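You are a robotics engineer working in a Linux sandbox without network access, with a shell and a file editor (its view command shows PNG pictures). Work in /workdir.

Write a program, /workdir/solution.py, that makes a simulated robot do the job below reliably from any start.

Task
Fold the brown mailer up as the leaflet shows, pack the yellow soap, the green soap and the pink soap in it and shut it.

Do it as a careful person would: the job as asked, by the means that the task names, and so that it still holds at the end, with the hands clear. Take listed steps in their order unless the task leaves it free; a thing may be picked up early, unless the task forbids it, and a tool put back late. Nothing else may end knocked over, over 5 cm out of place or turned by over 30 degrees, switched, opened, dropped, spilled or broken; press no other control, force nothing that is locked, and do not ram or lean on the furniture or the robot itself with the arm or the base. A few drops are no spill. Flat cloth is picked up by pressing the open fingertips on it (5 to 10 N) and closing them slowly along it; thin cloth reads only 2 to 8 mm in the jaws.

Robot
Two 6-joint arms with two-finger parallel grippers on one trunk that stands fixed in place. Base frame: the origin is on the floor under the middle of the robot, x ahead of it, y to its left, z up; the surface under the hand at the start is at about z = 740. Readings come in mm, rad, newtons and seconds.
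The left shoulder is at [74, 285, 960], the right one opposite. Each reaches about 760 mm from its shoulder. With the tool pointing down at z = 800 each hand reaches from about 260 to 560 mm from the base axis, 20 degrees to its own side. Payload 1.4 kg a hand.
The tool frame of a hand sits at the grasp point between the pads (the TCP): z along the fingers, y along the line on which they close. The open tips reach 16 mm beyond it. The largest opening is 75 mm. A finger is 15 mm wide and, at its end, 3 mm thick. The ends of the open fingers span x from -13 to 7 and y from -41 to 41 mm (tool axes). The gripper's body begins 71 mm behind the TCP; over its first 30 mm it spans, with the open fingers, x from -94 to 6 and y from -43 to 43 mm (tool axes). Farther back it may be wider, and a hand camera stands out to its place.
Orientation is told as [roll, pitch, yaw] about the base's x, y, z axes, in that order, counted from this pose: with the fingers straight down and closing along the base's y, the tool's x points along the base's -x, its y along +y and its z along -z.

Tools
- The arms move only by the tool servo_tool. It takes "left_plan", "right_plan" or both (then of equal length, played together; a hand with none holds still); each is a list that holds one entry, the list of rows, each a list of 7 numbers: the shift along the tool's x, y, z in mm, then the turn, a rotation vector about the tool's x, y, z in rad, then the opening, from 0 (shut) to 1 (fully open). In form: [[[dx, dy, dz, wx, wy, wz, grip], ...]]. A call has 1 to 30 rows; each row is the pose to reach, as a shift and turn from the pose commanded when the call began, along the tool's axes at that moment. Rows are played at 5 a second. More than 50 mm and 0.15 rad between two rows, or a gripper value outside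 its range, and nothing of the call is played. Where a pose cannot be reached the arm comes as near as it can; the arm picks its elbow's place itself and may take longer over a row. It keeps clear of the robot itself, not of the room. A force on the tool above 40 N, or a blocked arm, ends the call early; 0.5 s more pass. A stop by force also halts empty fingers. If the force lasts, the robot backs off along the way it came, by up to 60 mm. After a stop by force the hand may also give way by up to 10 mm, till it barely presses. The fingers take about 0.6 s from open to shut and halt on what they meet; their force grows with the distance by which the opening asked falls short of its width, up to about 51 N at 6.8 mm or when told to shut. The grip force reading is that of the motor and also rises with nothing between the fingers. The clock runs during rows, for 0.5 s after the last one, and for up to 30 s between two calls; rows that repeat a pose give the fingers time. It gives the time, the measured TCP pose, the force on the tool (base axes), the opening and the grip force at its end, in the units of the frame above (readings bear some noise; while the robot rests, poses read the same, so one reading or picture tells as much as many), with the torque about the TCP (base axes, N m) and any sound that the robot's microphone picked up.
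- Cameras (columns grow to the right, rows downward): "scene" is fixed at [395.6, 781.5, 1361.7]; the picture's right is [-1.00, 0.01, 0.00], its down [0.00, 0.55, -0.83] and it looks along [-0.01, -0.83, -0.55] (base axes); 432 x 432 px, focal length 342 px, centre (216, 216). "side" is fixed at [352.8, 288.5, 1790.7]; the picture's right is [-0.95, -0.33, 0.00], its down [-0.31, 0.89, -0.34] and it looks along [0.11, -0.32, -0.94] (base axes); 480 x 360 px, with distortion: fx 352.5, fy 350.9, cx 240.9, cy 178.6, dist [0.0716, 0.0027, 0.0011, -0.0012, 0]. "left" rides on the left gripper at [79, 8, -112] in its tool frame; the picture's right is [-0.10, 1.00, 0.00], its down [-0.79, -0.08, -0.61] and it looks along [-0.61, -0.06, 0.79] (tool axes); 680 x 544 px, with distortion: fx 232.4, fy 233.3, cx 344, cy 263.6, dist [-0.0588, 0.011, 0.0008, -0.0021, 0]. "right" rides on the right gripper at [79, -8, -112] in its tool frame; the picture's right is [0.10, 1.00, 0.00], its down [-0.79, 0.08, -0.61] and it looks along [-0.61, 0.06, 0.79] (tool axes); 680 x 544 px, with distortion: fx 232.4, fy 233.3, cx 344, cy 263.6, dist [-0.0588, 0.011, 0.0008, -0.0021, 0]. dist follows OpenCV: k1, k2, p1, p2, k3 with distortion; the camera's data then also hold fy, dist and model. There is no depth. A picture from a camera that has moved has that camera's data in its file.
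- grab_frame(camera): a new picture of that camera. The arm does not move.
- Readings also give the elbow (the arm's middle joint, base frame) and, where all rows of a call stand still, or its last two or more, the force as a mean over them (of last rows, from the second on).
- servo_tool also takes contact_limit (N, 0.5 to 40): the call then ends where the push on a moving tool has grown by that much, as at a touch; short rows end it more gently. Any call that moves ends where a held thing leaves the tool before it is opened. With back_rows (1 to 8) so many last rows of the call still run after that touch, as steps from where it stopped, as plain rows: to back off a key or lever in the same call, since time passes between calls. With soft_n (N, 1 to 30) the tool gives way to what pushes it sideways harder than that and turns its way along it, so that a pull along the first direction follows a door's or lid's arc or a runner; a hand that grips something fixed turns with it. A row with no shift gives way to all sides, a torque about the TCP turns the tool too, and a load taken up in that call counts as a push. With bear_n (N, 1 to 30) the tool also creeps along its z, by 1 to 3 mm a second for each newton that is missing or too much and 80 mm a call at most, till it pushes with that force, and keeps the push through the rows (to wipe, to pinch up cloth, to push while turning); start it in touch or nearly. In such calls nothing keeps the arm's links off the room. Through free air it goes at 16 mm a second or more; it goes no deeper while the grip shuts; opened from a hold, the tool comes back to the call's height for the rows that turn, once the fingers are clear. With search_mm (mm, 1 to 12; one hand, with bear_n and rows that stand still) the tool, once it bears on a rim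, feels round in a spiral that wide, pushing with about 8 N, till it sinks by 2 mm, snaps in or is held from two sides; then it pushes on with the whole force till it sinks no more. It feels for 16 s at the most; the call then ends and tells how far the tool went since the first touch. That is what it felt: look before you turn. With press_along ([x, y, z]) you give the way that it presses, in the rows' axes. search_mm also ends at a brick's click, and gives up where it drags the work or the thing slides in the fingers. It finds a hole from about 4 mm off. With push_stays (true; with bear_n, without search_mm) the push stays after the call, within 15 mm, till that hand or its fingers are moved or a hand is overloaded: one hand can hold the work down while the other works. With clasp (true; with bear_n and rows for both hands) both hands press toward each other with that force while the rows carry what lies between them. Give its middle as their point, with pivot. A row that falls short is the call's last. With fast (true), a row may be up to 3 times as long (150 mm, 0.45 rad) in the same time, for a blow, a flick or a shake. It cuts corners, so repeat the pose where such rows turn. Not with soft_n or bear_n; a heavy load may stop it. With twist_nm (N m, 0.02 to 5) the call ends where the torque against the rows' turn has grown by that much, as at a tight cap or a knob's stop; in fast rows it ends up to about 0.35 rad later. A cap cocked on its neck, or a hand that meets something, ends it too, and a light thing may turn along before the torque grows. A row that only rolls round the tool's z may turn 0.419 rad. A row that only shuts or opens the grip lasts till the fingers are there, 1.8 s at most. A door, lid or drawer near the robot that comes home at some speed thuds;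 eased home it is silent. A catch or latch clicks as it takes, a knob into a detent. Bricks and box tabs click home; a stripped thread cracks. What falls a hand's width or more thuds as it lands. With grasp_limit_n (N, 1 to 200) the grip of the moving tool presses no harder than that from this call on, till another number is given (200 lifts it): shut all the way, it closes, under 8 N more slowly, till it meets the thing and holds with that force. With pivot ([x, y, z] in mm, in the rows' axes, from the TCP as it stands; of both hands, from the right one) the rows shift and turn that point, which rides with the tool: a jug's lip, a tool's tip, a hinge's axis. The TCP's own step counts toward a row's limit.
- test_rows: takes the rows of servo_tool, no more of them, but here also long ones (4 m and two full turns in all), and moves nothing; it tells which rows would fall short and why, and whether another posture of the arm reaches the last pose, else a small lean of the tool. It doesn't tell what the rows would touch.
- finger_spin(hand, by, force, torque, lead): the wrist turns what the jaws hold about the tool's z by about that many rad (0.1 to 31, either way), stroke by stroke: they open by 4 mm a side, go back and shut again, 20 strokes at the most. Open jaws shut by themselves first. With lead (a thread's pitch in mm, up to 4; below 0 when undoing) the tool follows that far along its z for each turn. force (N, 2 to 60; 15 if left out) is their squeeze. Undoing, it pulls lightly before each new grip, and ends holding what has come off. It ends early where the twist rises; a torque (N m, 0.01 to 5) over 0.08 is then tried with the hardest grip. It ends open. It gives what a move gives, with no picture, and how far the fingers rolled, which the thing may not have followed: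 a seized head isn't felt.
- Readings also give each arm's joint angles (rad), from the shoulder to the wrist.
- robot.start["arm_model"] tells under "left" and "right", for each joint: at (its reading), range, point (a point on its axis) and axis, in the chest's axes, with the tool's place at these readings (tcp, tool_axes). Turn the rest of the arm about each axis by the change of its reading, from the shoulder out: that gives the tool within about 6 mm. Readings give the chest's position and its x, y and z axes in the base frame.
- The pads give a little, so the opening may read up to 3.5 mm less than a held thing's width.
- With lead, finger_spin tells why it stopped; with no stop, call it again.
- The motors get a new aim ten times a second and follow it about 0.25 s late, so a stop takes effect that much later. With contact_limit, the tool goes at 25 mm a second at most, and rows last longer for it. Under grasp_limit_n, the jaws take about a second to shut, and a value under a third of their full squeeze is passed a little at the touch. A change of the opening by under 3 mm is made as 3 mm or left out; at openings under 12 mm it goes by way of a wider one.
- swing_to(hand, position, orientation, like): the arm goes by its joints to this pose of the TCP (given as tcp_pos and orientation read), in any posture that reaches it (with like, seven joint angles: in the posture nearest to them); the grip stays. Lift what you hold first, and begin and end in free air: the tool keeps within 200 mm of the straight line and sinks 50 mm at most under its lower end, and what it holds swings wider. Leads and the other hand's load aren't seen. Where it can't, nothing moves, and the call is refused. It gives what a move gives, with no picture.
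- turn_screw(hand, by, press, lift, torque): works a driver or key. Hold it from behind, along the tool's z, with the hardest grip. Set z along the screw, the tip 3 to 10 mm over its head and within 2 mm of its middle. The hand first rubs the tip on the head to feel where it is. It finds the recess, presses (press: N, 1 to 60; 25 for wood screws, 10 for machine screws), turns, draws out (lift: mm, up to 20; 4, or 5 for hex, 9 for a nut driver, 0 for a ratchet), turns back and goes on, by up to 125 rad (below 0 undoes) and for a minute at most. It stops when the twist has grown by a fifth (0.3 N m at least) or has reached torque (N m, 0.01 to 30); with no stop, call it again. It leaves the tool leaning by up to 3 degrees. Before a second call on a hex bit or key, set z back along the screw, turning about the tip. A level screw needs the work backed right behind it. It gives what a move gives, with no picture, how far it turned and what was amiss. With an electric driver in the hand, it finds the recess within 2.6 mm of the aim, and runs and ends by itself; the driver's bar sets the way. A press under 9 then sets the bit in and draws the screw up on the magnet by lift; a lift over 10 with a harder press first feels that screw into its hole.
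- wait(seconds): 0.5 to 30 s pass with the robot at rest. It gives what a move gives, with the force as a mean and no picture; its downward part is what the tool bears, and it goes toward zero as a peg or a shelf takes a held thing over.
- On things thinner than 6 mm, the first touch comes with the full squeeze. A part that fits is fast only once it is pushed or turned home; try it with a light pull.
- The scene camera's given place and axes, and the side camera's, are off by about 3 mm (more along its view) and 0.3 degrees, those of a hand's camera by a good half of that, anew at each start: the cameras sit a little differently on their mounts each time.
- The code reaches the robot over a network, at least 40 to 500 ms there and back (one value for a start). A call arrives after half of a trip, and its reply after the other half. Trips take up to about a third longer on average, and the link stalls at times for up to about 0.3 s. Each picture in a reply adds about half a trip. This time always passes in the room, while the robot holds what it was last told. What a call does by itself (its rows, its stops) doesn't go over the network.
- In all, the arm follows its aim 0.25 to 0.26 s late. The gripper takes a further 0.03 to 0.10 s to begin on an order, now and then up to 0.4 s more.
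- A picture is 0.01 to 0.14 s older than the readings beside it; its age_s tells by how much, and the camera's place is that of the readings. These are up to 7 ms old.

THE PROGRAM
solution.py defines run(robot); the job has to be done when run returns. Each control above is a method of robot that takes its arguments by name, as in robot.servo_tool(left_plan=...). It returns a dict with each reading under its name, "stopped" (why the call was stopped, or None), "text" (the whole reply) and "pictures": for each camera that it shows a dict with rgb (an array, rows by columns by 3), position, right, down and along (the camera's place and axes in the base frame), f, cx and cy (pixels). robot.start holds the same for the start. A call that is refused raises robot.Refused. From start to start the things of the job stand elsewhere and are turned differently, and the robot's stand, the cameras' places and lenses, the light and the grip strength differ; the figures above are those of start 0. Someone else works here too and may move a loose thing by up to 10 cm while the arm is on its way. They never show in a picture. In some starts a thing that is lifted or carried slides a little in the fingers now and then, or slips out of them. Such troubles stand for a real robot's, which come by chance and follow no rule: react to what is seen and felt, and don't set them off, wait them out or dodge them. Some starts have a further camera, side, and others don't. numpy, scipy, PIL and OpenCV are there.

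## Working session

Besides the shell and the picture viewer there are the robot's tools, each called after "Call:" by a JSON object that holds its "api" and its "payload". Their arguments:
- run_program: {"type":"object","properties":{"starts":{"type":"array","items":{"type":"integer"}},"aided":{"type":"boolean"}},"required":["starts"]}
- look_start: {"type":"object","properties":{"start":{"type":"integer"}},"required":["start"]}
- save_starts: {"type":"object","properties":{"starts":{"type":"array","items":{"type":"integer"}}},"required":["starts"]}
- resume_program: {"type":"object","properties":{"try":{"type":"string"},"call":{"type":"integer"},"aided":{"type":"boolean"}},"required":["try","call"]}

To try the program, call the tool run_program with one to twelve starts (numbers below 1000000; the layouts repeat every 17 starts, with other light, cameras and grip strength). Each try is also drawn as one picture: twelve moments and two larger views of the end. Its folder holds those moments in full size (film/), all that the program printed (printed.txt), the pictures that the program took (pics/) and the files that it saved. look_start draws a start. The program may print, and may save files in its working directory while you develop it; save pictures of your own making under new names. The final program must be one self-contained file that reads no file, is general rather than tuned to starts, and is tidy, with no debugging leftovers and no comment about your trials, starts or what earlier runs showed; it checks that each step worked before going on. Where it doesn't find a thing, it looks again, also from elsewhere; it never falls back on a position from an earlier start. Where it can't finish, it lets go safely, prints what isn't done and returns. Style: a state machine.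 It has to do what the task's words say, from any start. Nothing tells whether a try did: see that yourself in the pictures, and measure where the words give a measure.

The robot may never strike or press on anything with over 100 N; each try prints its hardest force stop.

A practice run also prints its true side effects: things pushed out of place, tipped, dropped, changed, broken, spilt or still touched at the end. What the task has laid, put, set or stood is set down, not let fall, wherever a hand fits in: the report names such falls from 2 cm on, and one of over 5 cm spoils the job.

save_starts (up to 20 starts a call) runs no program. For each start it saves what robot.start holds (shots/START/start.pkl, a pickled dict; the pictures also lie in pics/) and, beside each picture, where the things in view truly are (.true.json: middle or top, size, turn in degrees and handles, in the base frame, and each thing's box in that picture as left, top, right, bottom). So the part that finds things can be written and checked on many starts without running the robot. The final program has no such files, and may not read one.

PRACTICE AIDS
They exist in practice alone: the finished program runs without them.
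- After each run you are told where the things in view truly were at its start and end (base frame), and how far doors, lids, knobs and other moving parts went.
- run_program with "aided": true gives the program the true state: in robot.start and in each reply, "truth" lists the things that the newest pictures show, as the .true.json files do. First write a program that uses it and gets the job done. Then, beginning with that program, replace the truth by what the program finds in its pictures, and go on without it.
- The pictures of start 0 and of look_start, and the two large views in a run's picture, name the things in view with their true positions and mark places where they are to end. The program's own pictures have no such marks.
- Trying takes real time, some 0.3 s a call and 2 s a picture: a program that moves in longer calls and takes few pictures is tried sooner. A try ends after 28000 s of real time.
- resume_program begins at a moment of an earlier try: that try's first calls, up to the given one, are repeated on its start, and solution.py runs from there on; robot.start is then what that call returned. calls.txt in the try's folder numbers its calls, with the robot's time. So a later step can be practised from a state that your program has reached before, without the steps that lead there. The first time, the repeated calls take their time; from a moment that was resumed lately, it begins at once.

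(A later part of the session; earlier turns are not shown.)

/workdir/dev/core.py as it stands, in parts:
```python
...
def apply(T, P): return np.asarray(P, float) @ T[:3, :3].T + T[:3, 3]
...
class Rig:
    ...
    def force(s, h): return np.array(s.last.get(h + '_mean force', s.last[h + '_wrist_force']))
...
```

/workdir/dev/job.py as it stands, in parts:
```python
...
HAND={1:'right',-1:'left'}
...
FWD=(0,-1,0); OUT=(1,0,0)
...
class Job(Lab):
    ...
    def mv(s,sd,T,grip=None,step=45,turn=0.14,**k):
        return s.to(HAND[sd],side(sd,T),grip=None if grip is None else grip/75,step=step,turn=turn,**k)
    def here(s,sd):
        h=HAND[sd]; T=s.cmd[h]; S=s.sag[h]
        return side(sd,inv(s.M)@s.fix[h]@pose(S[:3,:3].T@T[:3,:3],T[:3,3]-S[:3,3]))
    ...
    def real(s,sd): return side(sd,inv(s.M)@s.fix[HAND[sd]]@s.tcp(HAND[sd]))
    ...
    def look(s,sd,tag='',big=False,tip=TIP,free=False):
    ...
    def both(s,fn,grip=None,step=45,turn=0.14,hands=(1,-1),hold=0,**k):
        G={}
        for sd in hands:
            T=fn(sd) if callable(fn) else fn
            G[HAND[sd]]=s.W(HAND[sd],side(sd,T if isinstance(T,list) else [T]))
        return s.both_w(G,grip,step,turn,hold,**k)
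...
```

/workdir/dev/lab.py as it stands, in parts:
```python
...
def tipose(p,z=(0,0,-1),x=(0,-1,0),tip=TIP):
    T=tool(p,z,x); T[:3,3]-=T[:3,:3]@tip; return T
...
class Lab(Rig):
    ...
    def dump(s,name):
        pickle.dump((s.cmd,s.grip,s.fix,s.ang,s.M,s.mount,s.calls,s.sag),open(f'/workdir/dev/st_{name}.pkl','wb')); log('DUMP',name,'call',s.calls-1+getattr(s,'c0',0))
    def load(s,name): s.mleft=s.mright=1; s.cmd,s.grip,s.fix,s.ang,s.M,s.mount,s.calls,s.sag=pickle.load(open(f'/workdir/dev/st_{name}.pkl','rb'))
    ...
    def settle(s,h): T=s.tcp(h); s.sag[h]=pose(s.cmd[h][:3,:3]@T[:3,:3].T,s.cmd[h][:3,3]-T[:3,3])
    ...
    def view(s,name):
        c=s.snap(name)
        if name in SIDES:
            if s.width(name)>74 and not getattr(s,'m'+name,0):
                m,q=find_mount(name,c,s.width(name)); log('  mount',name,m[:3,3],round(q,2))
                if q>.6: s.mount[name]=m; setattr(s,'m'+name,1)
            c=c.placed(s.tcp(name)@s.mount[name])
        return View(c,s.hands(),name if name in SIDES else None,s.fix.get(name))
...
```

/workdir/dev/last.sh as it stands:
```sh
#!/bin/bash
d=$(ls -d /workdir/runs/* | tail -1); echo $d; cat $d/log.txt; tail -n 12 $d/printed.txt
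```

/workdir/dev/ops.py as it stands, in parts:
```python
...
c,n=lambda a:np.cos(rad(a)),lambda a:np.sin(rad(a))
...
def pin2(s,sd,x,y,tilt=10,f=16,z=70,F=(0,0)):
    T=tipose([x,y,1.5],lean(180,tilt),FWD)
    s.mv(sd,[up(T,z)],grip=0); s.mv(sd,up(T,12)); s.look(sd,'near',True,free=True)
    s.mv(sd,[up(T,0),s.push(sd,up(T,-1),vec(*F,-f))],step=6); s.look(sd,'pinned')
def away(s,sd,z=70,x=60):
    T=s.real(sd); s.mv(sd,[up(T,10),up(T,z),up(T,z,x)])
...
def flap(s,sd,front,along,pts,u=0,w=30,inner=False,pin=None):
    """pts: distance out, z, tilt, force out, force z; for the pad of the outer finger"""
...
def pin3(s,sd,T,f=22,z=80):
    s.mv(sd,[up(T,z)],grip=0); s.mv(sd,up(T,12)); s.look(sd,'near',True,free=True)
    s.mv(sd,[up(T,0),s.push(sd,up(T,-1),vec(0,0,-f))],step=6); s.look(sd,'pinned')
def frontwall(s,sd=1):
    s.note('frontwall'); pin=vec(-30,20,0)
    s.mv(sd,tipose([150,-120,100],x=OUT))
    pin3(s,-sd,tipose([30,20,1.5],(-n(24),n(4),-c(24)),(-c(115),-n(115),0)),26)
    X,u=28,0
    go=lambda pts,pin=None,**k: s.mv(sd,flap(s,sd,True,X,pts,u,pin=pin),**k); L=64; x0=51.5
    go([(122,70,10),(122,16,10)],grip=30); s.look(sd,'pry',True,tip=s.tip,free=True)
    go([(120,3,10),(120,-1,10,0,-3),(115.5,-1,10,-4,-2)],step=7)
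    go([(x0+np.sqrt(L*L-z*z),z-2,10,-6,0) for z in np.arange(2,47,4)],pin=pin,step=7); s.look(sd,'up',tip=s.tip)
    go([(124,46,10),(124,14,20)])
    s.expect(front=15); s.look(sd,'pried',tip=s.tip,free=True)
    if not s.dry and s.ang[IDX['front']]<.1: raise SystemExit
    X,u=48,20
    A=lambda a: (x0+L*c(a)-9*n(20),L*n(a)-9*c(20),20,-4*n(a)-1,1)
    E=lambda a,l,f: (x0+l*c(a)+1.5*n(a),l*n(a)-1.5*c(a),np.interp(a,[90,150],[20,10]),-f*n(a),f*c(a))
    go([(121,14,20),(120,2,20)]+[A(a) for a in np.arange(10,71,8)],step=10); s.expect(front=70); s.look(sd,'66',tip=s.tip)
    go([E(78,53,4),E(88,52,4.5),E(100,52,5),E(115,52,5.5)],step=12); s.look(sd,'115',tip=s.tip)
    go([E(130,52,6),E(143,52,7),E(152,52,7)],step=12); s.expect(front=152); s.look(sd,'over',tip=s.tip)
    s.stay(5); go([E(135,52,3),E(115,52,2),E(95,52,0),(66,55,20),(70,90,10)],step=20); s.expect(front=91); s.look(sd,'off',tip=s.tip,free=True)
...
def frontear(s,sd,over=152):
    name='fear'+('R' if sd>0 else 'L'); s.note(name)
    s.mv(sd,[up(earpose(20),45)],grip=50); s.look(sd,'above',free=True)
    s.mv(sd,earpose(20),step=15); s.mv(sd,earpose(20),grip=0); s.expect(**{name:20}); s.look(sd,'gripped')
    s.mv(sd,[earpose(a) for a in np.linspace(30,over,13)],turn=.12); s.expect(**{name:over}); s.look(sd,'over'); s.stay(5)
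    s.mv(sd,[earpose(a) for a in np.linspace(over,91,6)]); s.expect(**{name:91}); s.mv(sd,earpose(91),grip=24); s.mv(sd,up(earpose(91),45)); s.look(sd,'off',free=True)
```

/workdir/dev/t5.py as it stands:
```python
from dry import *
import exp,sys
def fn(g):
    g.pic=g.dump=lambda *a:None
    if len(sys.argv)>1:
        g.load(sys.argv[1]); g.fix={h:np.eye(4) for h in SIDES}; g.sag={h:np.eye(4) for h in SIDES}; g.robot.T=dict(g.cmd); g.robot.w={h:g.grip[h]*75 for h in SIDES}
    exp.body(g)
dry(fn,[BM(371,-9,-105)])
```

Call:
{"api": "resume_program", "payload": {"try": "runs/037_start0", "call": 79, "aided": true}}

```text
start 0: the program ran to its end; ended at 122 s after 14 calls; force stops 0; side effects: order box is still touched; picture: runs/042_start0/film.png
truly, at the start (base frame, mm): brown mailer middle [371.0, -9.0, 741.0], turned -105.0 degrees; yellow soap middle [337.0, 270.0, 748.0], turned -115.0 degrees; brown mailer inside top [375.0, -10.0, 743.0], turned -105.0 degrees; green soap middle [333.0, -352.0, 748.0], turned -125.0 degrees; pink soap middle [510.0, -338.0, 748.0], turned -106.0 degrees; brown mailer right inner wall middle [320.0, -201.0, 741.0], turned to -0.0 degrees (shut 90.0, open 0.0); brown mailer right wall top middle [329.0, -168.0, 741.0], turned to -0.0 degrees (shut 90.0, open 0.0); brown mailer right outer wall middle [338.0, -134.0, 741.0], turned to -0.0 degrees (shut 90.0, open 0.0); brown mailer right back ear middle [420.0, -143.0, 741.0], turned to 0.0 degrees (shut 90.0, open 0.0); brown mailer front wall middle [291.0, 12.0, 741.0], turned to 0.0 degrees (shut 90.0, open 0.0); brown mailer right front ear middle [262.0, -102.0, 741.0], turned to -0.0 degrees (shut 90.0, open 0.0); brown mailer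 left front ear middle [322.0, 126.0, 741.0], turned to -0.0 degrees (shut 90.0, open 0.0); brown mailer right lid wing middle [502.0, -157.0, 741.0], turned to 0.0 degrees (shut 90.0, open 0.0); brown mailer left outer wall middle [404.0, 117.0, 741.0], turned to -0.0 degrees (shut 90.0, open 0.0); brown mailer back wall middle [452.0, -30.0, 741.0], turned to -0.0 degrees (shut 90.0, open 0.0); brown mailer left wall top middle [413.0, 151.0, 741.0], turned to -0.0 degrees (shut 90.0, open 0.0)
truly, at the end (base frame, mm): brown mailer middle [379.0, 5.0, 741.0], turned -94.0 degrees; yellow soap middle [337.0, 270.0, 748.0], turned -114.0 degrees; brown mailer inside top [383.0, 4.0, 743.0], turned -94.0 degrees; green soap middle [333.0, -352.0, 748.0], turned -125.0 degrees; pink soap middle [510.0, -338.0, 748.0], turned -106.0 degrees; brown mailer front wall middle [296.0, 11.0, 742.0], turned to 0.1 degrees (shut 90.0, open 0.0); brown mailer back wall middle [452.0, -1.0, 764.0], turned to 45.9 degrees (shut 90.0, open 0.0); brown mailer left back ear middle [442.0, 96.0, 779.0], turned to 89.0 degrees (shut 90.0, open 0.0); brown mailer left outer wall middle [388.0, 134.0, 742.0], turned to 0.1 degrees (shut 90.0, open 0.0); brown mailer right front ear middle [289.0, -107.0, 742.0], turned to 0.8 degrees (shut 90.0, open 0.0); brown mailer left wall top middle [391.0, 169.0, 742.0], turned to 0.0 degrees (shut 90.0, open 0.0); brown mailer left front ear middle [306.0, 128.0, 742.0], turned to 0.5 degrees (shut 90.0, open 0.0); brown mailer lid middle [509.0, -5.0, 822.0], turned to -1.3 degrees (shut 90.0, open 0.0); brown mailer right back ear middle [428.0, -94.0, 779.0], turned to 89.5 degrees (shut 90.0, open 0.0); brown mailer left lid wing middle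 [517.0, 105.0, 822.0], turned to 0.0 degrees (shut 90.0, open 0.0); brown mailer right outer wall middle [369.0, -125.0, 742.0], turned to 0.4 degrees (shut 90.0, open 0.0)
truly, parts that move: brown mailer right inner wall turns from 90 (shut) to 0 (open) degrees: -0 at the start, -0 to -0 on the way, 0 at the end; brown mailer right wall top turns from 90 (shut) to 0 (open) degrees: -0 at the start, -0 to -0 on the way, 0 at the end; brown mailer right outer wall turns from 90 (shut) to 0 (open) degrees: -0 at the start, -0 to 0.5 on the way, 0.4 at the end; brown mailer right back ear turns from 90 (shut) to 0 (open) degrees: 0 at the start, 0 to 89.5 on the way, 89.5 at the end; brown mailer front wall turns from 90 (shut) to 0 (open) degrees: 0 at the start, 0 to 1.2 on the way, 0.1 at the end; brown mailer right front ear turns from 90 (shut) to 0 (open) degrees: -0 at the start, -0 to 0.8 on the way, 0.8 at the end; brown mailer left front ear turns from 90 (shut) to 0 (open) degrees: -0 at the start, -0 to 0.5 on the way, 0.5 at the end; brown mailer right lid wing turns from 90 (shut) to 0 (open) degrees: 0 at the start, 0 to 0 on the way, 0 at the end
```

```bash
cd /workdir; dev/last.sh
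```

```text
/workdir/runs/042_start0
== frontwall t=104 call=80
v00 near l [31.6 23.5 18.4] F [0.6 0.2 1.1] w0 hit0.82 d 9.9 sag [ 4.1 -3.9 -1.3] box(378,5,741,-95) front=1 back=47 lid=-1 bearL=89 fearR=1 bearR=90
v01 pinned l [30.7 21.3  2. ] F [-1.4 -0.1 20.4] w0 hit0.81 d 3.4 box(378,5,741,-95) front=1 back=47 lid=-1 bearL=89 fearR=1 bearR=90
v02 pry r [  34.5 -126.5   25.4] F [-0.1  0.2  1.2] w30 hit0.91 d 3.4 sag [ 2.5  2.6 -3.3] box(378,5,741,-95) front=1 back=47 lid=-1 bearL=89 fearR=1 bearR=90
v03 up r [ 13.3 -80.   38.9] F [ 0.3 -1.  -2.4] w30 hit0.79 d 2.6 box(379,5,741,-94) back=46 lid=-1 bearL=89 fearR=1 bearR=90
v04 pried r [  28.1 -122.9   13.3] F [0.3 0.  1.8] w30 hit0.89 d 3.2 sag [ 4.6  2.9 -1.9] box(379,5,741,-94) back=46 lid=-1 bearL=89 fearR=1 bearR=90
```

```bash
cd /workdir; cat > dev/exp.py <<'EOF'
from ops import *
def body(s):
    sd=1; X,u=28,0; L=64; x0=51.5; pin=vec(-30,20,0)
    s.both(lambda sd:tipose([130,-20,110],x=FWD))
    s.mv(sd,tipose([150,-120,100],x=OUT))
    pin3(s,-sd,tipose([30,20,1.5],(-n(24),n(4),-c(24)),(-c(115),-n(115),0)),26)
    def go(pts,pin=None,**k):
        for p in pts:
            s.mv(sd,flap(s,sd,True,X,[p],u,pin=pin),**k); log(p,apply(s.here(1),s.tip),apply(s.real(1),s.tip),s.M[:3,:3].T@s.force('right'))
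    go([(122,70,10),(122,16,10)],grip=30); s.look(sd,'pry',True,tip=s.tip,free=True); s.dump('t')
    for f in (5,9):
        go([(120,3,10),(120,-1,10,0,-3),(115.5,-1,10,-f,-2)]+[(115.5,z,10,-f,0) for z in (-1,1,3,5,7,9,12,15)]); s.look(sd,'up',tip=s.tip)
        go([(122,16,10)]); s.look(sd,'pry',tip=s.tip,free=True)
def run(robot):
    s=Job(robot); s.load('c'); body(s)
EOF
```

```text
(no output)
```

Call:
{"api": "resume_program", "payload": {"try": "runs/037_start0", "call": 79, "aided": true}}

```text
start 0: the program ran to its end; ended at 136 s after 38 calls; force stops 0; side effects: order box is still touched; picture: runs/043_start0/film.png
truly, at the start (base frame, mm): brown mailer middle [371.0, -9.0, 741.0], turned -105.0 degrees; yellow soap middle [337.0, 270.0, 748.0], turned -115.0 degrees; brown mailer inside top [375.0, -10.0, 743.0], turned -105.0 degrees; green soap middle [333.0, -352.0, 748.0], turned -125.0 degrees; pink soap middle [510.0, -338.0, 748.0], turned -106.0 degrees; brown mailer right inner wall middle [320.0, -201.0, 741.0], turned to -0.0 degrees (shut 90.0, open 0.0); brown mailer right wall top middle [329.0, -168.0, 741.0], turned to -0.0 degrees (shut 90.0, open 0.0); brown mailer right outer wall middle [338.0, -134.0, 741.0], turned to -0.0 degrees (shut 90.0, open 0.0); brown mailer right back ear middle [420.0, -143.0, 741.0], turned to 0.0 degrees (shut 90.0, open 0.0); brown mailer front wall middle [291.0, 12.0, 741.0], turned to 0.0 degrees (shut 90.0, open 0.0); brown mailer right front ear middle [262.0, -102.0, 741.0], turned to -0.0 degrees (shut 90.0, open 0.0); brown mailer left front ear middle [322.0, 126.0, 741.0], turned to -0.0 degrees (shut 90.0, open 0.0); brown mailer right lid wing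 middle [502.0, -157.0, 741.0], turned to 0.0 degrees (shut 90.0, open 0.0); brown mailer left outer wall middle [404.0, 117.0, 741.0], turned to -0.0 degrees (shut 90.0, open 0.0); brown mailer back wall middle [452.0, -30.0, 741.0], turned to -0.0 degrees (shut 90.0, open 0.0); brown mailer left wall top middle [413.0, 151.0, 741.0], turned to -0.0 degrees (shut 90.0, open 0.0)
truly, at the end (base frame, mm): brown mailer middle [378.0, 5.0, 741.0], turned -95.0 degrees; yellow soap middle [337.0, 270.0, 748.0], turned -114.0 degrees; brown mailer inside top [382.0, 5.0, 743.0], turned -95.0 degrees; green soap middle [333.0, -352.0, 748.0], turned -125.0 degrees; pink soap middle [510.0, -338.0, 748.0], turned -106.0 degrees; brown mailer front wall middle [295.0, 11.0, 741.0], turned to 0.0 degrees (shut 90.0, open 0.0); brown mailer back wall middle [451.0, -1.0, 765.0], turned to 46.7 degrees (shut 90.0, open 0.0); brown mailer left back ear middle [441.0, 95.0, 779.0], turned to 89.0 degrees (shut 90.0, open 0.0); brown mailer left outer wall middle [388.0, 134.0, 742.0], turned to 0.1 degrees (shut 90.0, open 0.0); brown mailer right front ear middle [287.0, -106.0, 742.0], turned to 0.8 degrees (shut 90.0, open 0.0); brown mailer left wall top middle [391.0, 169.0, 742.0], turned to 0.0 degrees (shut 90.0, open 0.0); brown mailer lid middle [507.0, -5.0, 823.0], turned to -1.3 degrees (shut 90.0, open 0.0); brown mailer left front ear middle [306.0, 128.0, 742.0], turned to 0.5 degrees (shut 90.0, open 0.0); brown mailer right back ear middle [426.0, -94.0, 779.0], turned to 89.5 degrees (shut 90.0, open 0.0); brown mailer left lid wing middle [516.0, 104.0, 823.0], turned to 0.0 degrees (shut 90.0, open 0.0); brown mailer right outer wall middle [368.0, -125.0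, 742.0], turned to 0.5 degrees (shut 90.0, open 0.0)
truly, parts that move: brown mailer right inner wall turns from 90 (shut) to 0 (open) degrees: -0 at the start, -0 to -0 on the way, 0 at the end; brown mailer right wall top turns from 90 (shut) to 0 (open) degrees: -0 at the start, -0 to -0 on the way, 0 at the end; brown mailer right outer wall turns from 90 (shut) to 0 (open) degrees: -0 at the start, -0 to 0.5 on the way, 0.5 at the end; brown mailer right back ear turns from 90 (shut) to 0 (open) degrees: 0 at the start, 0 to 89.5 on the way, 89.5 at the end; brown mailer front wall turns from 90 (shut) to 0 (open) degrees: 0 at the start, 0 to 9.8 on the way, 0 at the end; brown mailer right front ear turns from 90 (shut) to 0 (open) degrees: -0 at the start, -0 to 0.8 on the way, 0.8 at the end; brown mailer left front ear turns from 90 (shut) to 0 (open) degrees: -0 at the start, -0 to 0.5 on the way, 0.5 at the end; brown mailer right lid wing turns from 90 (shut) to 0 (open) degrees: 0 at the start, 0 to 0 on the way, 0 at the end
```

```bash
cd /workdir; dev/last.sh
```

```text
/workdir/runs/043_start0
v00 near l [31.6 23.5 18.4] F [0.6 0.2 1.1] w0 hit0.82 d 9.9 sag [ 4.1 -3.9 -1.3] box(378,5,741,-95) front=1 back=47 lid=-1 bearL=89 fearR=1 bearR=90
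v01 pinned l [30.7 21.3  2. ] F [-1.4 -0.1 20.4] w0 hit0.81 d 3.4 box(378,5,741,-95) front=1 back=47 lid=-1 bearL=89 fearR=1 bearR=90
(122, 70, 10) [  28. -122.   70.] [  28.  -126.4   73.4] [ 2.3 -1.3  0. ]
(122, 16, 10) [  28. -122.   16.] [  33.9 -128.3   21.1] [-0.5  0.7  0.9]
v02 pry r [  35.1 -126.9   23.9] F [-0.5  0.7  0.9] w30 hit0.91 d 3.5 sag [ 3.3  3.3 -1.8] box(378,5,741,-95) front=1 back=47 lid=-1 bearL=89 fearR=1 bearR=90
DUMP t call 89
(120, 3, 10) [  28. -120.    3.] [  26.9 -120.5    2.2] [ 3.  -1.3  0.9]
(120, -1, 10, 0, -3) [  27.3 -121.3   -2.1] [  24.8 -119.1   -1.8] [ 3.2 -2.2  5. ]
(115.5, -1, 10, -5, -2) [  27.6 -101.4    0.9] [  25.4 -111.3   -1.3] [ 2.9 -6.6  3.7]
(115.5, -1, 10, -5, 0) [  28.  -100.5    1.7] [  25.5 -110.9   -1.2] [-0.8 -5.2  3.3]
(115.5, 1, 10, -5, 0) [  28.  -100.5    3.7] [  25.2 -110.7   -0.5] [ 3.5 -5.4  1. ]
(115.5, 3, 10, -5, 0) [  28.  -100.5    5.7] [  25.1 -110.7    0.4] [ 2.5 -6.4 -0.8]
(115.5, 5, 10, -5, 0) [  28.  -100.5    7.7] [  25.  -110.7    1.3] [ 0.5 -4.9 -1.9]
(115.5, 7, 10, -5, 0) [  28.  -100.5    9.7] [  24.9 -110.5    2. ] [-3.2 -3.5 -3.4]
(115.5, 9, 10, -5, 0) [  28.  -100.5   11.7] [  24.8 -110.3    4.5] [-1.8 -4.4 -4.2]
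(115.5, 12, 10, -5, 0) [  28.1 -100.5   14.7] [  24.8 -110.2    6.8] [-0.5 -4.8 -5.3]
(115.5, 15, 10, -5, 0) [  28.1 -100.5   17.7] [  24.8 -109.8    9.5] [-1.8 -3.4 -5.6]
v03 up r [  24.6 -113.7    8. ] F [-1.8 -3.4 -5.6] w30 hit0.91 d 4.1 box(378,5,741,-95) front=10 back=47 lid=-1 bearL=89 fearR=1 bearR=90
(122, 16, 10) [  28. -122.   16.] [  27.7 -118.1   13.2] [-4.3  1.3 -1.9]
v04 pry r [  28.7 -115.6   13.6] F [-4.3  1.3 -1.9] w30 hit0.92 d 2.6 sag [-0.3  3.3  0.9] box(378,5,741,-95) back=47 lid=-1 bearL=89 fearR=1 bearR=90
(120, 3, 10) [  28. -120.    3.] [  27.7 -120.2    5.4] [ 3.7 -1.6  1.7]
(120, -1, 10, 0, -3) [  27.3 -121.3   -2.1] [  26.4 -121.7    0.7] [ 2.5 -1.4  1.9]
(115.5, -1, 10, -9, -2) [ 27.7 -89.6   3.7] [ 26.1 -96.1   3.9] [ 0.7 -0.5  0.4]
(115.5, -1, 10, -9, 0) [ 28.2 -88.7   4.6] [ 23.2 -90.7   5.9] [ 2.8 -1.9  1.3]
(115.5, 1, 10, -9, 0) [ 28.2 -88.7   6.6] [ 23.3 -90.4   5.9] [ 0.3  0.1 -0.8]
(115.5, 3, 10, -9, 0) [ 28.2 -88.7   8.6] [ 23.5 -90.6   6.4] [ 0.3  0.1 -1.3]
(115.5, 5, 10, -9, 0) [ 28.2 -88.7  10.6] [ 23.4 -89.7   8.3] [-0.6  0.1 -2.8]
(115.5, 7, 10, -9, 0) [ 28.2 -88.7  12.6] [ 23.7 -90.3   9.8] [-0.7  0.3 -1.9]
(115.5, 9, 10, -9, 0) [ 28.2 -88.7  14.6] [ 23.6 -90.6  12. ] [-0.9  0.3 -3.3]
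(115.5, 12, 10, -9, 0) [ 28.3 -88.7  17.6] [ 22.9 -90.2  15.3] [-0.7 -0.6 -2.4]
(115.5, 15, 10, -9, 0) [ 28.3 -88.8  20.6] [ 23.2 -90.4  18.1] [-0.5  0.4 -2.9]
v05 up r [ 23.3 -91.3  17.6] F [-0.5  0.4 -2.9] w30 hit0.88 d 1.0 box(378,5,741,-95) back=47 lid=-1 bearL=89 fearR=1 bearR=90
(122, 16, 10) [  28. -122.   16.] [  23.5 -117.2   16.1] [ 0.  -0.4 -2.9]
v06 pry r [  24.2 -117.3   16.3] F [ 0.  -0.4 -2.9] w30 hit0.90 d 0.6 sag [-5.  -0.9  0.6] box(378,5,741,-95) back=47 lid=-1 bearL=89 fearR=1 bearR=90
```

```bash
cd /workdir; python3 - <<'EOF'
t=open('dev/ops.py').read()
a=t.index("    go([(120,3,10),(120,-1,10,0,-3),(115.5"); b=t.index("    go([(124,46,10)")
t=t[:a]+'''    go([(121,3,10),(121,-5,10),(111,-5,10),(103,-4,10)]+[(103,z,10) for z in (-2,0,2,4,6)]+[(x0+np.sqrt(L*L-(z-6)**2)-13,z,10) for z in np.arange(10,51,4)],step=11); s.look(sd,'up',tip=s.tip)
'''+t[b:].replace("go([(124,46,10),(124,14,20)])","go([(124,52,10),(124,14,20)])")
open('dev/ops.py','w').write(t)
EOF
cat > dev/exp.py <<'EOF'
from ops import *
def body(s):
    s.both(lambda sd:tipose([130,-20,110],x=FWD))
    frontwall(s); s.dump('d')
    away(s,-1,95,110); pin2(s,-1,138,0)
    frontear(s,1); s.dump('e')
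def run(robot):
    s=Job(robot); s.load('c'); body(s)
EOF
cd dev; python3 t5.py c
```

```text
5 frontwall l lid:2 bearL:-5 wingL:3
7 frontwall r other:[5]
13 frontwall l bearL:-1
time 51.09999999999999 calls 23
```

Call:
{"api": "resume_program", "payload": {"try": "runs/037_start0", "call": 79, "aided": true}}

```text
start 0: the program ran to its end; ended at 122 s after 13 calls; force stops 0; side effects: order box is still touched; picture: runs/044_start0/film.png
truly, at the start (base frame, mm): brown mailer middle [371.0, -9.0, 741.0], turned -105.0 degrees; yellow soap middle [337.0, 270.0, 748.0], turned -115.0 degrees; brown mailer inside top [375.0, -10.0, 743.0], turned -105.0 degrees; green soap middle [333.0, -352.0, 748.0], turned -125.0 degrees; pink soap middle [510.0, -338.0, 748.0], turned -106.0 degrees; brown mailer right inner wall middle [320.0, -201.0, 741.0], turned to -0.0 degrees (shut 90.0, open 0.0); brown mailer right wall top middle [329.0, -168.0, 741.0], turned to -0.0 degrees (shut 90.0, open 0.0); brown mailer right outer wall middle [338.0, -134.0, 741.0], turned to -0.0 degrees (shut 90.0, open 0.0); brown mailer right back ear middle [420.0, -143.0, 741.0], turned to 0.0 degrees (shut 90.0, open 0.0); brown mailer front wall middle [291.0, 12.0, 741.0], turned to 0.0 degrees (shut 90.0, open 0.0); brown mailer right front ear middle [262.0, -102.0, 741.0], turned to -0.0 degrees (shut 90.0, open 0.0); brown mailer left front ear middle [322.0, 126.0, 741.0], turned to -0.0 degrees (shut 90.0, open 0.0); brown mailer right lid wing middle [502.0, -157.0, 741.0], turned to 0.0 degrees (shut 90.0, open 0.0); brown mailer left outer wall middle [404.0, 117.0, 741.0], turned to -0.0 degrees (shut 90.0, open 0.0); brown mailer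 back wall middle [452.0, -30.0, 741.0], turned to -0.0 degrees (shut 90.0, open 0.0); brown mailer left wall top middle [413.0, 151.0, 741.0], turned to -0.0 degrees (shut 90.0, open 0.0)
truly, at the end (base frame, mm): brown mailer middle [378.0, 5.0, 741.0], turned -95.0 degrees; yellow soap middle [337.0, 270.0, 748.0], turned -114.0 degrees; brown mailer inside top [382.0, 5.0, 743.0], turned -95.0 degrees; green soap middle [333.0, -352.0, 748.0], turned -125.0 degrees; pink soap middle [510.0, -338.0, 748.0], turned -106.0 degrees; brown mailer front wall middle [295.0, 12.0, 742.0], turned to 0.2 degrees (shut 90.0, open 0.0); brown mailer back wall middle [451.0, -1.0, 765.0], turned to 46.7 degrees (shut 90.0, open 0.0); brown mailer left back ear middle [441.0, 95.0, 779.0], turned to 89.0 degrees (shut 90.0, open 0.0); brown mailer left outer wall middle [388.0, 135.0, 742.0], turned to 0.1 degrees (shut 90.0, open 0.0); brown mailer right front ear middle [287.0, -106.0, 742.0], turned to 0.8 degrees (shut 90.0, open 0.0); brown mailer lid middle [507.0, -5.0, 823.0], turned to -1.3 degrees (shut 90.0, open 0.0); brown mailer left wall top middle [391.0, 169.0, 742.0], turned to 0.0 degrees (shut 90.0, open 0.0); brown mailer left front ear middle [306.0, 129.0, 742.0], turned to 0.5 degrees (shut 90.0, open 0.0); brown mailer right back ear middle [426.0, -94.0, 779.0], turned to 89.5 degrees (shut 90.0, open 0.0); brown mailer left lid wing middle [516.0, 104.0, 823.0], turned to 0.0 degrees (shut 90.0, open 0.0); brown mailer right outer wall middle [367.0, -125.0, 742.0], turned to 0.5 degrees (shut 90.0, open 0.0)
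truly, parts that move: brown mailer right inner wall turns from 90 (shut) to 0 (open) degrees: -0 at the start, -0 to -0 on the way, 0 at the end; brown mailer right wall top turns from 90 (shut) to 0 (open) degrees: -0 at the start, -0 to -0 on the way, 0 at the end; brown mailer right outer wall turns from 90 (shut) to 0 (open) degrees: -0 at the start, -0 to 0.5 on the way, 0.5 at the end; brown mailer right back ear turns from 90 (shut) to 0 (open) degrees: 0 at the start, 0 to 89.5 on the way, 89.5 at the end; brown mailer front wall turns from 90 (shut) to 0 (open) degrees: 0 at the start, 0 to 1.2 on the way, 0.2 at the end; brown mailer right front ear turns from 90 (shut) to 0 (open) degrees: -0 at the start, -0 to 0.8 on the way, 0.8 at the end; brown mailer left front ear turns from 90 (shut) to 0 (open) degrees: -0 at the start, -0 to 0.5 on the way, 0.5 at the end; brown mailer right lid wing turns from 90 (shut) to 0 (open) degrees: 0 at the start, 0 to 0 on the way, 0 at the end
```

```bash
cd /workdir; dev/last.sh
```

```text
/workdir/runs/044_start0
== frontwall t=104 call=80
v00 near l [31.6 22.4 18.3] F [ 0.5 -0.1  1.2] w0 hit0.80 d 9.1 sag [ 4.2 -4.1 -1.3] box(378,5,741,-95) front=1 back=47 lid=-1 bearL=89 fearR=1 bearR=90
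v01 pinned l [30.5 22.3  2. ] F [-0.8  1.2 20.8] w0 hit0.80 d 3.0 box(378,5,741,-95) front=1 back=47 lid=-1 bearL=89 fearR=1 bearR=90
v02 pry r [  34.4 -126.2   25.1] F [0.1 0.9 1.6] w30 hit0.92 d 3.5 sag [ 2.5  2.7 -2.9] box(378,5,741,-95) front=1 back=47 lid=-1 bearL=89 fearR=1 bearR=90
v03 up r [ 24.  -85.5  42.9] F [-0.6 -0.8 -2.7] w30 hit0.80 d 2.5 box(378,5,741,-95) back=47 lid=-1 bearL=89 fearR=1 bearR=90
v04 pried r [  27.  -123.9   12.7] F [ 1.3 -0.2  2.2] w30 hit0.89 d 2.5 sag [ 4.7  2.5 -1.1] box(378,5,741,-95) back=47 lid=-1 bearL=89 fearR=1 bearR=90
```

```bash
cd /workdir; python3 - <<'EOF'
t=open('dev/ops.py').read()
a=t.index("    go([(121,3,10),(121,-5,10)"); b=t.index("    go([(124,52,10)")
t=t[:a]+'''    say=lambda k: s.dry or log(k,apply(s.here(sd),s.tip),apply(s.real(sd),s.tip),s.M[:3,:3].T@s.force(HAND[sd]))
    go([(121,3,10),(121,-4,10)],step=7,hold=2); say('down')
    go([(105,-4,10)],step=6,hold=1); say('in')
    go([(104,z,10) for z in (-2.5,-1,.5,2,3.5,5)]); say('lift')
    go([(x0+np.sqrt(L*L-(z-6)**2)-12,z,10) for z in np.arange(8,49,4)],step=11); s.look(sd,'up',tip=s.tip)
'''+t[b:]
open('dev/ops.py','w').write(t)
EOF
```

```text
(no output)
```

Call:
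{"api": "resume_program", "payload": {"try": "runs/037_start0", "call": 79, "aided": true}}

```text
start 0: the program ran to its end; ended at 125 s after 16 calls; force stops 0; side effects: order box is still touched; picture: runs/045_start0/film.png
truly, at the start (base frame, mm): brown mailer middle [371.0, -9.0, 741.0], turned -105.0 degrees; yellow soap middle [337.0, 270.0, 748.0], turned -115.0 degrees; brown mailer inside top [375.0, -10.0, 743.0], turned -105.0 degrees; green soap middle [333.0, -352.0, 748.0], turned -125.0 degrees; pink soap middle [510.0, -338.0, 748.0], turned -106.0 degrees; brown mailer right inner wall middle [320.0, -201.0, 741.0], turned to -0.0 degrees (shut 90.0, open 0.0); brown mailer right wall top middle [329.0, -168.0, 741.0], turned to -0.0 degrees (shut 90.0, open 0.0); brown mailer right outer wall middle [338.0, -134.0, 741.0], turned to -0.0 degrees (shut 90.0, open 0.0); brown mailer right back ear middle [420.0, -143.0, 741.0], turned to 0.0 degrees (shut 90.0, open 0.0); brown mailer front wall middle [291.0, 12.0, 741.0], turned to 0.0 degrees (shut 90.0, open 0.0); brown mailer right front ear middle [262.0, -102.0, 741.0], turned to -0.0 degrees (shut 90.0, open 0.0); brown mailer left front ear middle [322.0, 126.0, 741.0], turned to -0.0 degrees (shut 90.0, open 0.0); brown mailer right lid wing middle [502.0, -157.0, 741.0], turned to 0.0 degrees (shut 90.0, open 0.0); brown mailer left outer wall middle [404.0, 117.0, 741.0], turned to -0.0 degrees (shut 90.0, open 0.0); brown mailer back wall middle [452.0, -30.0, 741.0], turned to -0.0 degrees (shut 90.0, open 0.0); brown mailer left wall top middle [413.0, 151.0, 741.0], turned to -0.0 degrees (shut 90.0, open 0.0)
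truly, at the end (base frame, mm): brown mailer middle [378.0, 5.0, 741.0], turned -95.0 degrees; yellow soap middle [337.0, 270.0, 748.0], turned -114.0 degrees; brown mailer inside top [382.0, 5.0, 743.0], turned -95.0 degrees; green soap middle [333.0, -352.0, 748.0], turned -125.0 degrees; pink soap middle [510.0, -338.0, 748.0], turned -106.0 degrees; brown mailer front wall middle [295.0, 12.0, 741.0], turned to 0.0 degrees (shut 90.0, open 0.0); brown mailer back wall middle [451.0, -1.0, 765.0], turned to 46.7 degrees (shut 90.0, open 0.0); brown mailer left back ear middle [441.0, 95.0, 779.0], turned to 89.0 degrees (shut 90.0, open 0.0); brown mailer left outer wall middle [388.0, 135.0, 742.0], turned to 0.1 degrees (shut 90.0, open 0.0); brown mailer right front ear middle [287.0, -106.0, 742.0], turned to 0.8 degrees (shut 90.0, open 0.0); brown mailer left wall top middle [391.0, 169.0, 742.0], turned to 0.0 degrees (shut 90.0, open 0.0); brown mailer lid middle [507.0, -6.0, 823.0], turned to -1.3 degrees (shut 90.0, open 0.0); brown mailer left front ear middle [306.0, 129.0, 742.0], turned to 0.5 degrees (shut 90.0, open 0.0); brown mailer right back ear middle [426.0, -94.0, 779.0], turned to 89.5 degrees (shut 90.0, open 0.0); brown mailer left lid wing middle [516.0, 104.0, 823.0], turned to 0.0 degrees (shut 90.0, open 0.0); brown mailer right outer wall middle [367.0, -125.0, 742.0], turned to 0.5 degrees (shut 90.0, open 0.0)
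truly, parts that move: brown mailer right inner wall turns from 90 (shut) to 0 (open) degrees: -0 at the start, -0 to -0 on the way, 0 at the end; brown mailer right wall top turns from 90 (shut) to 0 (open) degrees: -0 at the start, -0 to -0 on the way, 0 at the end; brown mailer right outer wall turns from 90 (shut) to 0 (open) degrees: -0 at the start, -0 to 0.5 on the way, 0.5 at the end; brown mailer right back ear turns from 90 (shut) to 0 (open) degrees: 0 at the start, 0 to 89.5 on the way, 89.5 at the end; brown mailer front wall turns from 90 (shut) to 0 (open) degrees: 0 at the start, 0 to 1.2 on the way, 0 at the end; brown mailer right front ear turns from 90 (shut) to 0 (open) degrees: -0 at the start, -0 to 0.8 on the way, 0.8 at the end; brown mailer left front ear turns from 90 (shut) to 0 (open) degrees: -0 at the start, -0 to 0.5 on the way, 0.5 at the end; brown mailer right lid wing turns from 90 (shut) to 0 (open) degrees: 0 at the start, 0 to 0 on the way, 0 at the end
```

```bash
cd /workdir; dev/last.sh
```

```text
/workdir/runs/045_start0
== frontwall t=104 call=80
v00 near l [31.6 23.5 18.4] F [0.6 0.2 1.1] w0 hit0.82 d 9.9 sag [ 4.1 -3.9 -1.3] box(378,5,741,-95) front=1 back=47 lid=-1 bearL=89 fearR=1 bearR=90
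v01 pinned l [30.8 21.3  2. ] F [-1.5  0.3 20.6] w0 hit0.80 d 3.3 box(378,5,741,-95) front=1 back=47 lid=-1 bearL=89 fearR=1 bearR=90
v02 pry r [  34.4 -126.5   25.4] F [ 0.2 -0.4  1.2] w30 hit0.90 d 3.4 sag [ 2.8  2.8 -3.3] box(378,5,741,-95) front=1 back=47 lid=-1 bearL=89 fearR=1 bearR=90
down [  28. -121.   -4.] [  27.3 -121.2   -2.5] [ 3.1 -2.3 10.8]
in [  28. -105.   -4.] [  28.3 -119.5   -2.8] [-1.4 -5.3 16.3]
lift [  28. -104.    5.] [  27.  -111.6   -0.8] [-0.2 -2.2 -1.7]
v03 up r [ 23.7 -88.6  40.9] F [ 0.1 -1.1 -2.3] w30 hit0.81 d 2.4 box(378,5,741,-95) back=47 lid=-1 bearL=89 fearR=1 bearR=90
v04 pried r [  28.4 -123.3   11.8] F [0.1 0.4 2.1] w30 hit0.88 d 3.0 sag [ 5.   4.1 -0.8] box(378,5,741,-95) back=47 lid=-1 bearL=89 fearR=1 bearR=90
```

```bash
cd /workdir; python3 - <<'EOF'
t=open('dev/ops.py').read()
a=t.index("    go([(121,3,10),(121,-4,10)]"); b=t.index("    go([(124,52,10)")
t=t[:a]+'''    go([(120,3,10),(120,-4,10)],step=7,hold=2); say('down')
    go([(108,-3,10),(96,-1,10),(95,1,10)],step=6,hold=1); say('in')
    go([(95,z,10) for z in (2.5,4,6)]); say('lift')
    go([(x0+np.sqrt(L*L-(z-8)**2)-20,z,10) for z in np.arange(9,30,4)],step=11); say('more')
    go([(x0+np.sqrt(L*L-(z-8)**2)-20,z,10) for z in np.arange(33,50,4)],step=11); s.look(sd,'up',tip=s.tip)
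'''+t[b:]
t=t.replace("tipose([30,20,1.5],(-n(24),n(4),-c(24)),(-c(115),-n(115),0)),26)","tipose([32,20,1.5],(-n(24),n(3),-c(24)),(-c(121),-n(121),0)),28)")
open('dev/ops.py','w').write(t)
EOF
cd dev; python3 t5.py c
```

```text
5 frontwall l lid:1 bearL:-6
11 frontwall r other:[2]
17 frontwall l bearL:-2
time 55.09999999999999 calls 27
```

Call:
{"api": "resume_program", "payload": {"try": "runs/037_start0", "call": 79, "aided": true}}

```text
start 0: the program ran to its end; ended at 125 s after 17 calls; force stops 0; side effects: order box is still touched; picture: runs/046_start0/film.png
truly, at the start (base frame, mm): brown mailer middle [371.0, -9.0, 741.0], turned -105.0 degrees; yellow soap middle [337.0, 270.0, 748.0], turned -115.0 degrees; brown mailer inside top [375.0, -10.0, 743.0], turned -105.0 degrees; green soap middle [333.0, -352.0, 748.0], turned -125.0 degrees; pink soap middle [510.0, -338.0, 748.0], turned -106.0 degrees; brown mailer right inner wall middle [320.0, -201.0, 741.0], turned to -0.0 degrees (shut 90.0, open 0.0); brown mailer right wall top middle [329.0, -168.0, 741.0], turned to -0.0 degrees (shut 90.0, open 0.0); brown mailer right outer wall middle [338.0, -134.0, 741.0], turned to -0.0 degrees (shut 90.0, open 0.0); brown mailer right back ear middle [420.0, -143.0, 741.0], turned to 0.0 degrees (shut 90.0, open 0.0); brown mailer front wall middle [291.0, 12.0, 741.0], turned to 0.0 degrees (shut 90.0, open 0.0); brown mailer right front ear middle [262.0, -102.0, 741.0], turned to -0.0 degrees (shut 90.0, open 0.0); brown mailer left front ear middle [322.0, 126.0, 741.0], turned to -0.0 degrees (shut 90.0, open 0.0); brown mailer right lid wing middle [502.0, -157.0, 741.0], turned to 0.0 degrees (shut 90.0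, open 0.0); brown mailer left outer wall middle [404.0, 117.0, 741.0], turned to -0.0 degrees (shut 90.0, open 0.0); brown mailer back wall middle [452.0, -30.0, 741.0], turned to -0.0 degrees (shut 90.0, open 0.0); brown mailer left wall top middle [413.0, 151.0, 741.0], turned to -0.0 degrees (shut 90.0, open 0.0)
truly, at the end (base frame, mm): brown mailer middle [379.0, 5.0, 741.0], turned -94.0 degrees; yellow soap middle [337.0, 270.0, 748.0], turned -114.0 degrees; brown mailer inside top [383.0, 4.0, 743.0], turned -94.0 degrees; green soap middle [333.0, -352.0, 748.0], turned -125.0 degrees; pink soap middle [510.0, -338.0, 748.0], turned -106.0 degrees; brown mailer front wall middle [296.0, 11.0, 741.0], turned to 0.0 degrees (shut 90.0, open 0.0); brown mailer back wall middle [452.0, -1.0, 764.0], turned to 46.4 degrees (shut 90.0, open 0.0); brown mailer left back ear middle [441.0, 96.0, 779.0], turned to 89.0 degrees (shut 90.0, open 0.0); brown mailer left outer wall middle [388.0, 134.0, 742.0], turned to 0.1 degrees (shut 90.0, open 0.0); brown mailer right front ear middle [288.0, -106.0, 742.0], turned to 0.8 degrees (shut 90.0, open 0.0); brown mailer left wall top middle [391.0, 169.0, 742.0], turned to 0.0 degrees (shut 90.0, open 0.0); brown mailer left front ear middle [306.0, 128.0, 742.0], turned to 0.5 degrees (shut 90.0, open 0.0); brown mailer lid middle [508.0, -5.0, 822.0], turned to -1.3 degrees (shut 90.0, open 0.0); brown mailer right back ear middle [427.0, -94.0, 779.0], turned to 89.5 degrees (shut 90.0, open 0.0); brown mailer left lid wing middle [517.0, 105.0, 822.0], turned to 0.0 degrees (shut 90.0, open 0.0); brown mailer right outer wall middle [369.0, -125.0, 742.0], turned to 0.4 degrees (shut 90.0, open 0.0)
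truly, parts that move: brown mailer right inner wall turns from 90 (shut) to 0 (open) degrees: -0 at the start, -0 to -0 on the way, 0 at the end; brown mailer right wall top turns from 90 (shut) to 0 (open) degrees: -0 at the start, -0 to -0 on the way, 0 at the end; brown mailer right outer wall turns from 90 (shut) to 0 (open) degrees: -0 at the start, -0 to 0.5 on the way, 0.4 at the end; brown mailer right back ear turns from 90 (shut) to 0 (open) degrees: 0 at the start, 0 to 89.5 on the way, 89.5 at the end; brown mailer front wall turns from 90 (shut) to 0 (open) degrees: 0 at the start, 0 to 1.2 on the way, 0 at the end; brown mailer right front ear turns from 90 (shut) to 0 (open) degrees: -0 at the start, -0 to 0.8 on the way, 0.8 at the end; brown mailer left front ear turns from 90 (shut) to 0 (open) degrees: -0 at the start, -0 to 0.5 on the way, 0.5 at the end; brown mailer right lid wing turns from 90 (shut) to 0 (open) degrees: 0 at the start, 0 to 0 on the way, 0 at the end
```

```bash
cd /workdir; dev/last.sh
```

```text
/workdir/runs/046_start0
== frontwall t=104 call=80
v00 near l [32.8 24.  18.6] F [0.4 0.1 1.3] w0 hit0.81 d 10.6 sag [ 4.2 -3.3 -1.6] box(378,5,741,-95) front=1 back=47 lid=-1 bearL=89 fearR=1 bearR=90
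v01 pinned l [32.8 21.   2. ] F [-0.3  0.9 22.9] w0 hit0.80 d 4.1 box(378,5,741,-95) front=1 back=47 lid=-1 bearL=89 fearR=1 bearR=90
v02 pry r [  35.1 -126.9   25. ] F [0.3 0.8 1.6] w30 hit0.91 d 3.4 sag [ 3.2  3.3 -3. ] box(378,5,741,-95) front=1 back=47 lid=-1 bearL=89 fearR=1 bearR=90
down [  28. -120.   -4.] [  26.3 -118.9   -2.5] [ 1.1 -1.5 10. ]
in [ 28. -95.   1.] [  27.4 -110.7   -1.8] [ 3.7 -8.4  6.3]
lift [ 28. -95.   6.] [  26.9 -110.3   -0.7] [-1.  -5.3 -2.1]
more [ 26.5 -93.4  29. ] [ 20.9 -92.   22.7] [-0.3 -0.4 -3.3]
v03 up r [ 23.2 -80.3  41.9] F [ 0.  -0.2 -2.9] w30 hit0.79 d 1.9 box(379,5,741,-94) back=46 lid=-1 bearL=89 fearR=1 bearR=90
v04 pried r [  26.9 -123.4   12. ] F [ 0.7 -0.6  2.1] w30 hit0.89 d 2.7 sag [ 5.1  3.3 -0.5] box(379,5,741,-94) back=46 lid=-1 bearL=89 fearR=1 bearR=90
```

```bash
cd /workdir; cat > dev/exp.py <<'EOF'
from ops import *
def body(s):
    sd=1; X,u=28,0; L=64; x0=51.5
    go=lambda pts,**k: s.mv(sd,flap(s,sd,True,X,pts,u),**k)
    for t,pre in ((0,20),(5,20),(15,20),(20,20),(10,20),(-5,20),(0,14),(15,14),(0,26),(15,26)):
        go([(124,35,t),(122,16,t)],grip=30); s.settle('right'); v=s.view('right'); fit([v],s.M,s.ang,np.zeros(6),np.zeros(NH),[[3,3,3,.025,.025,.025]],(12,8,5,3)); s.fix['right']=v.fix
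        go([(120,3,t),(120,-4,t)],step=7,hold=1); a=apply(s.real(sd),s.tip)
        go([(108,-3,t),(115.5-pre,-1,t),(115.5-pre,1,t)],step=6); b=apply(s.real(sd),s.tip); Fb=s.M[:3,:3].T@s.force('right')
        go([(115.5-pre,z,t) for z in (3,6,9,13,17)]); s.pic('right')
        log(t,pre,a,b,Fb,apply(s.real(sd),s.tip),s.M[:3,:3].T@s.force('right'),s.ts()[:45])
def run(robot):
    s=Job(robot); s.load('t'); body(s)
EOF
```

```text
(no output)
```

Call:
{"api": "resume_program", "payload": {"try": "runs/043_start0", "call": 89, "aided": true}}

```text
start 0: the program ran to its end; ended at 180 s after 60 calls; force stops 0; side effects: order box is still touched; order box front is still touched; picture: runs/047_start0/film.png
truly, at the start (base frame, mm): brown mailer middle [371.0, -9.0, 741.0], turned -105.0 degrees; yellow soap middle [337.0, 270.0, 748.0], turned -115.0 degrees; brown mailer inside top [375.0, -10.0, 743.0], turned -105.0 degrees; green soap middle [333.0, -352.0, 748.0], turned -125.0 degrees; pink soap middle [510.0, -338.0, 748.0], turned -106.0 degrees; brown mailer right inner wall middle [320.0, -201.0, 741.0], turned to -0.0 degrees (shut 90.0, open 0.0); brown mailer right wall top middle [329.0, -168.0, 741.0], turned to -0.0 degrees (shut 90.0, open 0.0); brown mailer right outer wall middle [338.0, -134.0, 741.0], turned to -0.0 degrees (shut 90.0, open 0.0); brown mailer right back ear middle [420.0, -143.0, 741.0], turned to 0.0 degrees (shut 90.0, open 0.0); brown mailer front wall middle [291.0, 12.0, 741.0], turned to 0.0 degrees (shut 90.0, open 0.0); brown mailer right front ear middle [262.0, -102.0, 741.0], turned to -0.0 degrees (shut 90.0, open 0.0); brown mailer left front ear middle [322.0, 126.0, 741.0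], turned to -0.0 degrees (shut 90.0, open 0.0); brown mailer right lid wing middle [502.0, -157.0, 741.0], turned to 0.0 degrees (shut 90.0, open 0.0); brown mailer left outer wall middle [404.0, 117.0, 741.0], turned to -0.0 degrees (shut 90.0, open 0.0); brown mailer back wall middle [452.0, -30.0, 741.0], turned to -0.0 degrees (shut 90.0, open 0.0); brown mailer left wall top middle [413.0, 151.0, 741.0], turned to -0.0 degrees (shut 90.0, open 0.0)
truly, at the end (base frame, mm): brown mailer middle [380.0, 4.0, 741.0], turned -94.0 degrees; yellow soap middle [337.0, 270.0, 748.0], turned -114.0 degrees; brown mailer inside top [384.0, 4.0, 743.0], turned -94.0 degrees; green soap middle [333.0, -352.0, 748.0], turned -125.0 degrees; pink soap middle [510.0, -338.0, 748.0], turned -106.0 degrees; brown mailer front wall middle [298.0, 10.0, 746.0], turned to 8.6 degrees (shut 90.0, open 0.0); brown mailer back wall middle [453.0, 0.0, 764.0], turned to 46.1 degrees (shut 90.0, open 0.0); brown mailer left back ear middle [442.0, 96.0, 779.0], turned to 89.0 degrees (shut 90.0, open 0.0); brown mailer right front ear middle [291.0, -108.0, 746.0], turned to 0.8 degrees (shut 90.0, open 0.0); brown mailer left outer wall middle [389.0, 134.0, 742.0], turned to 0.1 degrees (shut 90.0, open 0.0); brown mailer left front ear middle [307.0, 127.0, 746.0], turned to 0.5 degrees (shut 90.0, open 0.0); brown mailer left wall top middle [391.0, 169.0, 742.0], turned to 0.0 degrees (shut 90.0, open 0.0); brown mailer lid middle [510.0, -4.0, 822.0], turned to -1.3 degrees (shut 90.0, open 0.0); brown mailer right back ear middle [430.0, -94.0, 779.0], turned to 89.5 degrees (shut 90.0, open 0.0); brown mailer left lid wing middle [518.0, 106.0, 822.0], turned to 0.0 degrees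 (shut 90.0, open 0.0); brown mailer right outer wall middle [372.0, -125.0, 742.0], turned to 0.3 degrees (shut 90.0, open 0.0)
truly, parts that move: brown mailer right inner wall turns from 90 (shut) to 0 (open) degrees: -0 at the start, -0 to -0 on the way, 0 at the end; brown mailer right wall top turns from 90 (shut) to 0 (open) degrees: -0 at the start, -0 to -0 on the way, 0 at the end; brown mailer right outer wall turns from 90 (shut) to 0 (open) degrees: -0 at the start, -0 to 0.5 on the way, 0.3 at the end; brown mailer right back ear turns from 90 (shut) to 0 (open) degrees: 0 at the start, 0 to 89.5 on the way, 89.5 at the end; brown mailer front wall turns from 90 (shut) to 0 (open) degrees: 0 at the start, 0 to 8.6 on the way, 8.6 at the end; brown mailer right front ear turns from 90 (shut) to 0 (open) degrees: -0 at the start, -0 to 0.8 on the way, 0.8 at the end; brown mailer left front ear turns from 90 (shut) to 0 (open) degrees: -0 at the start, -0 to 0.5 on the way, 0.5 at the end; brown mailer right lid wing turns from 90 (shut) to 0 (open) degrees: 0 at the start, 0 to 0 on the way, 0 at the end
```

```bash
cd /workdir; dev/last.sh
```

```text
/workdir/runs/047_start0
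   > right hand out of reach, approached as far as the arm can: row 2 (row 2: the arm would meet the other arm; short by 3.0 mm and 0.0 rad)
0 20 [  30.7 -121.2   -0.2] [  29.9 -100.5    2. ] [ 1.2 -1.2  2.2] [  29.7 -100.4    2.3] [-1.9 -0.1  0.1] box(378,5,741,-95) back=47 lid=-1 bearL=89 fe
5 20 [  27.1 -118.6   -2.7] [  28.1 -109.5    0.6] [ 2.4 -4.4  2.1] [ 23.9 -93.4  12.5] [-1.1 -0.4 -1.8] box(378,5,741,-95) back=47 lid=-1 bearL=89 fe
15 20 [  28.1 -119.3   -2.3] [  28.8 -111.8   -1.7] [ 3.4 -8.8  5.1] [ 26.9 -98.6  12.7] [-2.2  1.3 -1.3] box(379,5,741,-94) front=1 back=46 lid=-1 bea
20 20 [  29.2 -118.9   -1.9] [  29.8 -111.7   -1.4] [ 2.6 -9.2  8.7] [  28.9 -110.7    7.7] [ 0.5 -5.  -5.1] box(379,5,741,-94) front=8 back=46 lid=-1 bea
10 20 [  28.8 -120.    -2.5] [  29.1 -112.5   -1.7] [ 2.2 -7.6  1.3] [  27.7 -103.1   11.8] [-1.2  0.7 -2.9] box(379,5,741,-94) back=46 lid=-1 bearL=89 fe
   > right hand out of reach, approached as far as the arm can: row 4 (row 4: the arm would meet the other arm; short by 5.0 mm and 0.0 rad)
   > right hand out of reach, approached as far as the arm can: row 1 (row 1: the arm would meet the other arm; short by 19.0 mm and 0.017 rad)
-5 20 [  30.2 -121.5    2.4] [  30.4 -119.6    3.8] [ 0.6 -4.3 13.9] [  30.4 -119.6    3.8] [ 0.5 -5.  13.4] box(379,5,741,-94) back=46 lid=-1 bearL=89 fe
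0 14 [  27.8 -118.7   -0.5] [  27.7 -102.6    1.5] [ 3.5 -2.5  1. ] [  25.6 -100.4   11.1] [-1.6  0.7 -2.3] box(379,5,741,-94) back=46 lid=-1 bearL=89 fe
15 14 [  27.4 -119.1   -2.3] [  27.5 -111.2   -1.7] [ 1.7 -5.9  1. ] [  26.8 -101.8   12.6] [-0.8 -0.8 -1.9] box(379,5,741,-94) back=46 lid=-1 bearL=89 fe
   > right hand out of reach, approached as far as the arm can: row 7 (row 7: the arm would meet the other arm; short by 6.0 mm and 0.0 rad)
   > right hand out of reach, approached as far as the arm can: row 1 (row 1: the arm would meet the other arm; short by 17.0 mm and 0.035 rad)
0 26 [  30.3 -120.8    0.1] [  30.6 -115.     2.8] [ 2.4 -6.   8. ] [  30.5 -115.     2.8] [ 1.6 -7.2  9.6] box(379,5,741,-94) back=46 lid=-1 bearL=89 fe
15 26 [  28.3 -117.8   -2. ] [  29.2 -110.4   -1.4] [ 2.3 -8.9  3.1] [  28.  -110.3    9.5] [ 0.7 -5.6 -4.8] box(380,4,741,-94) front=9 back=46 lid=-1 bea
```

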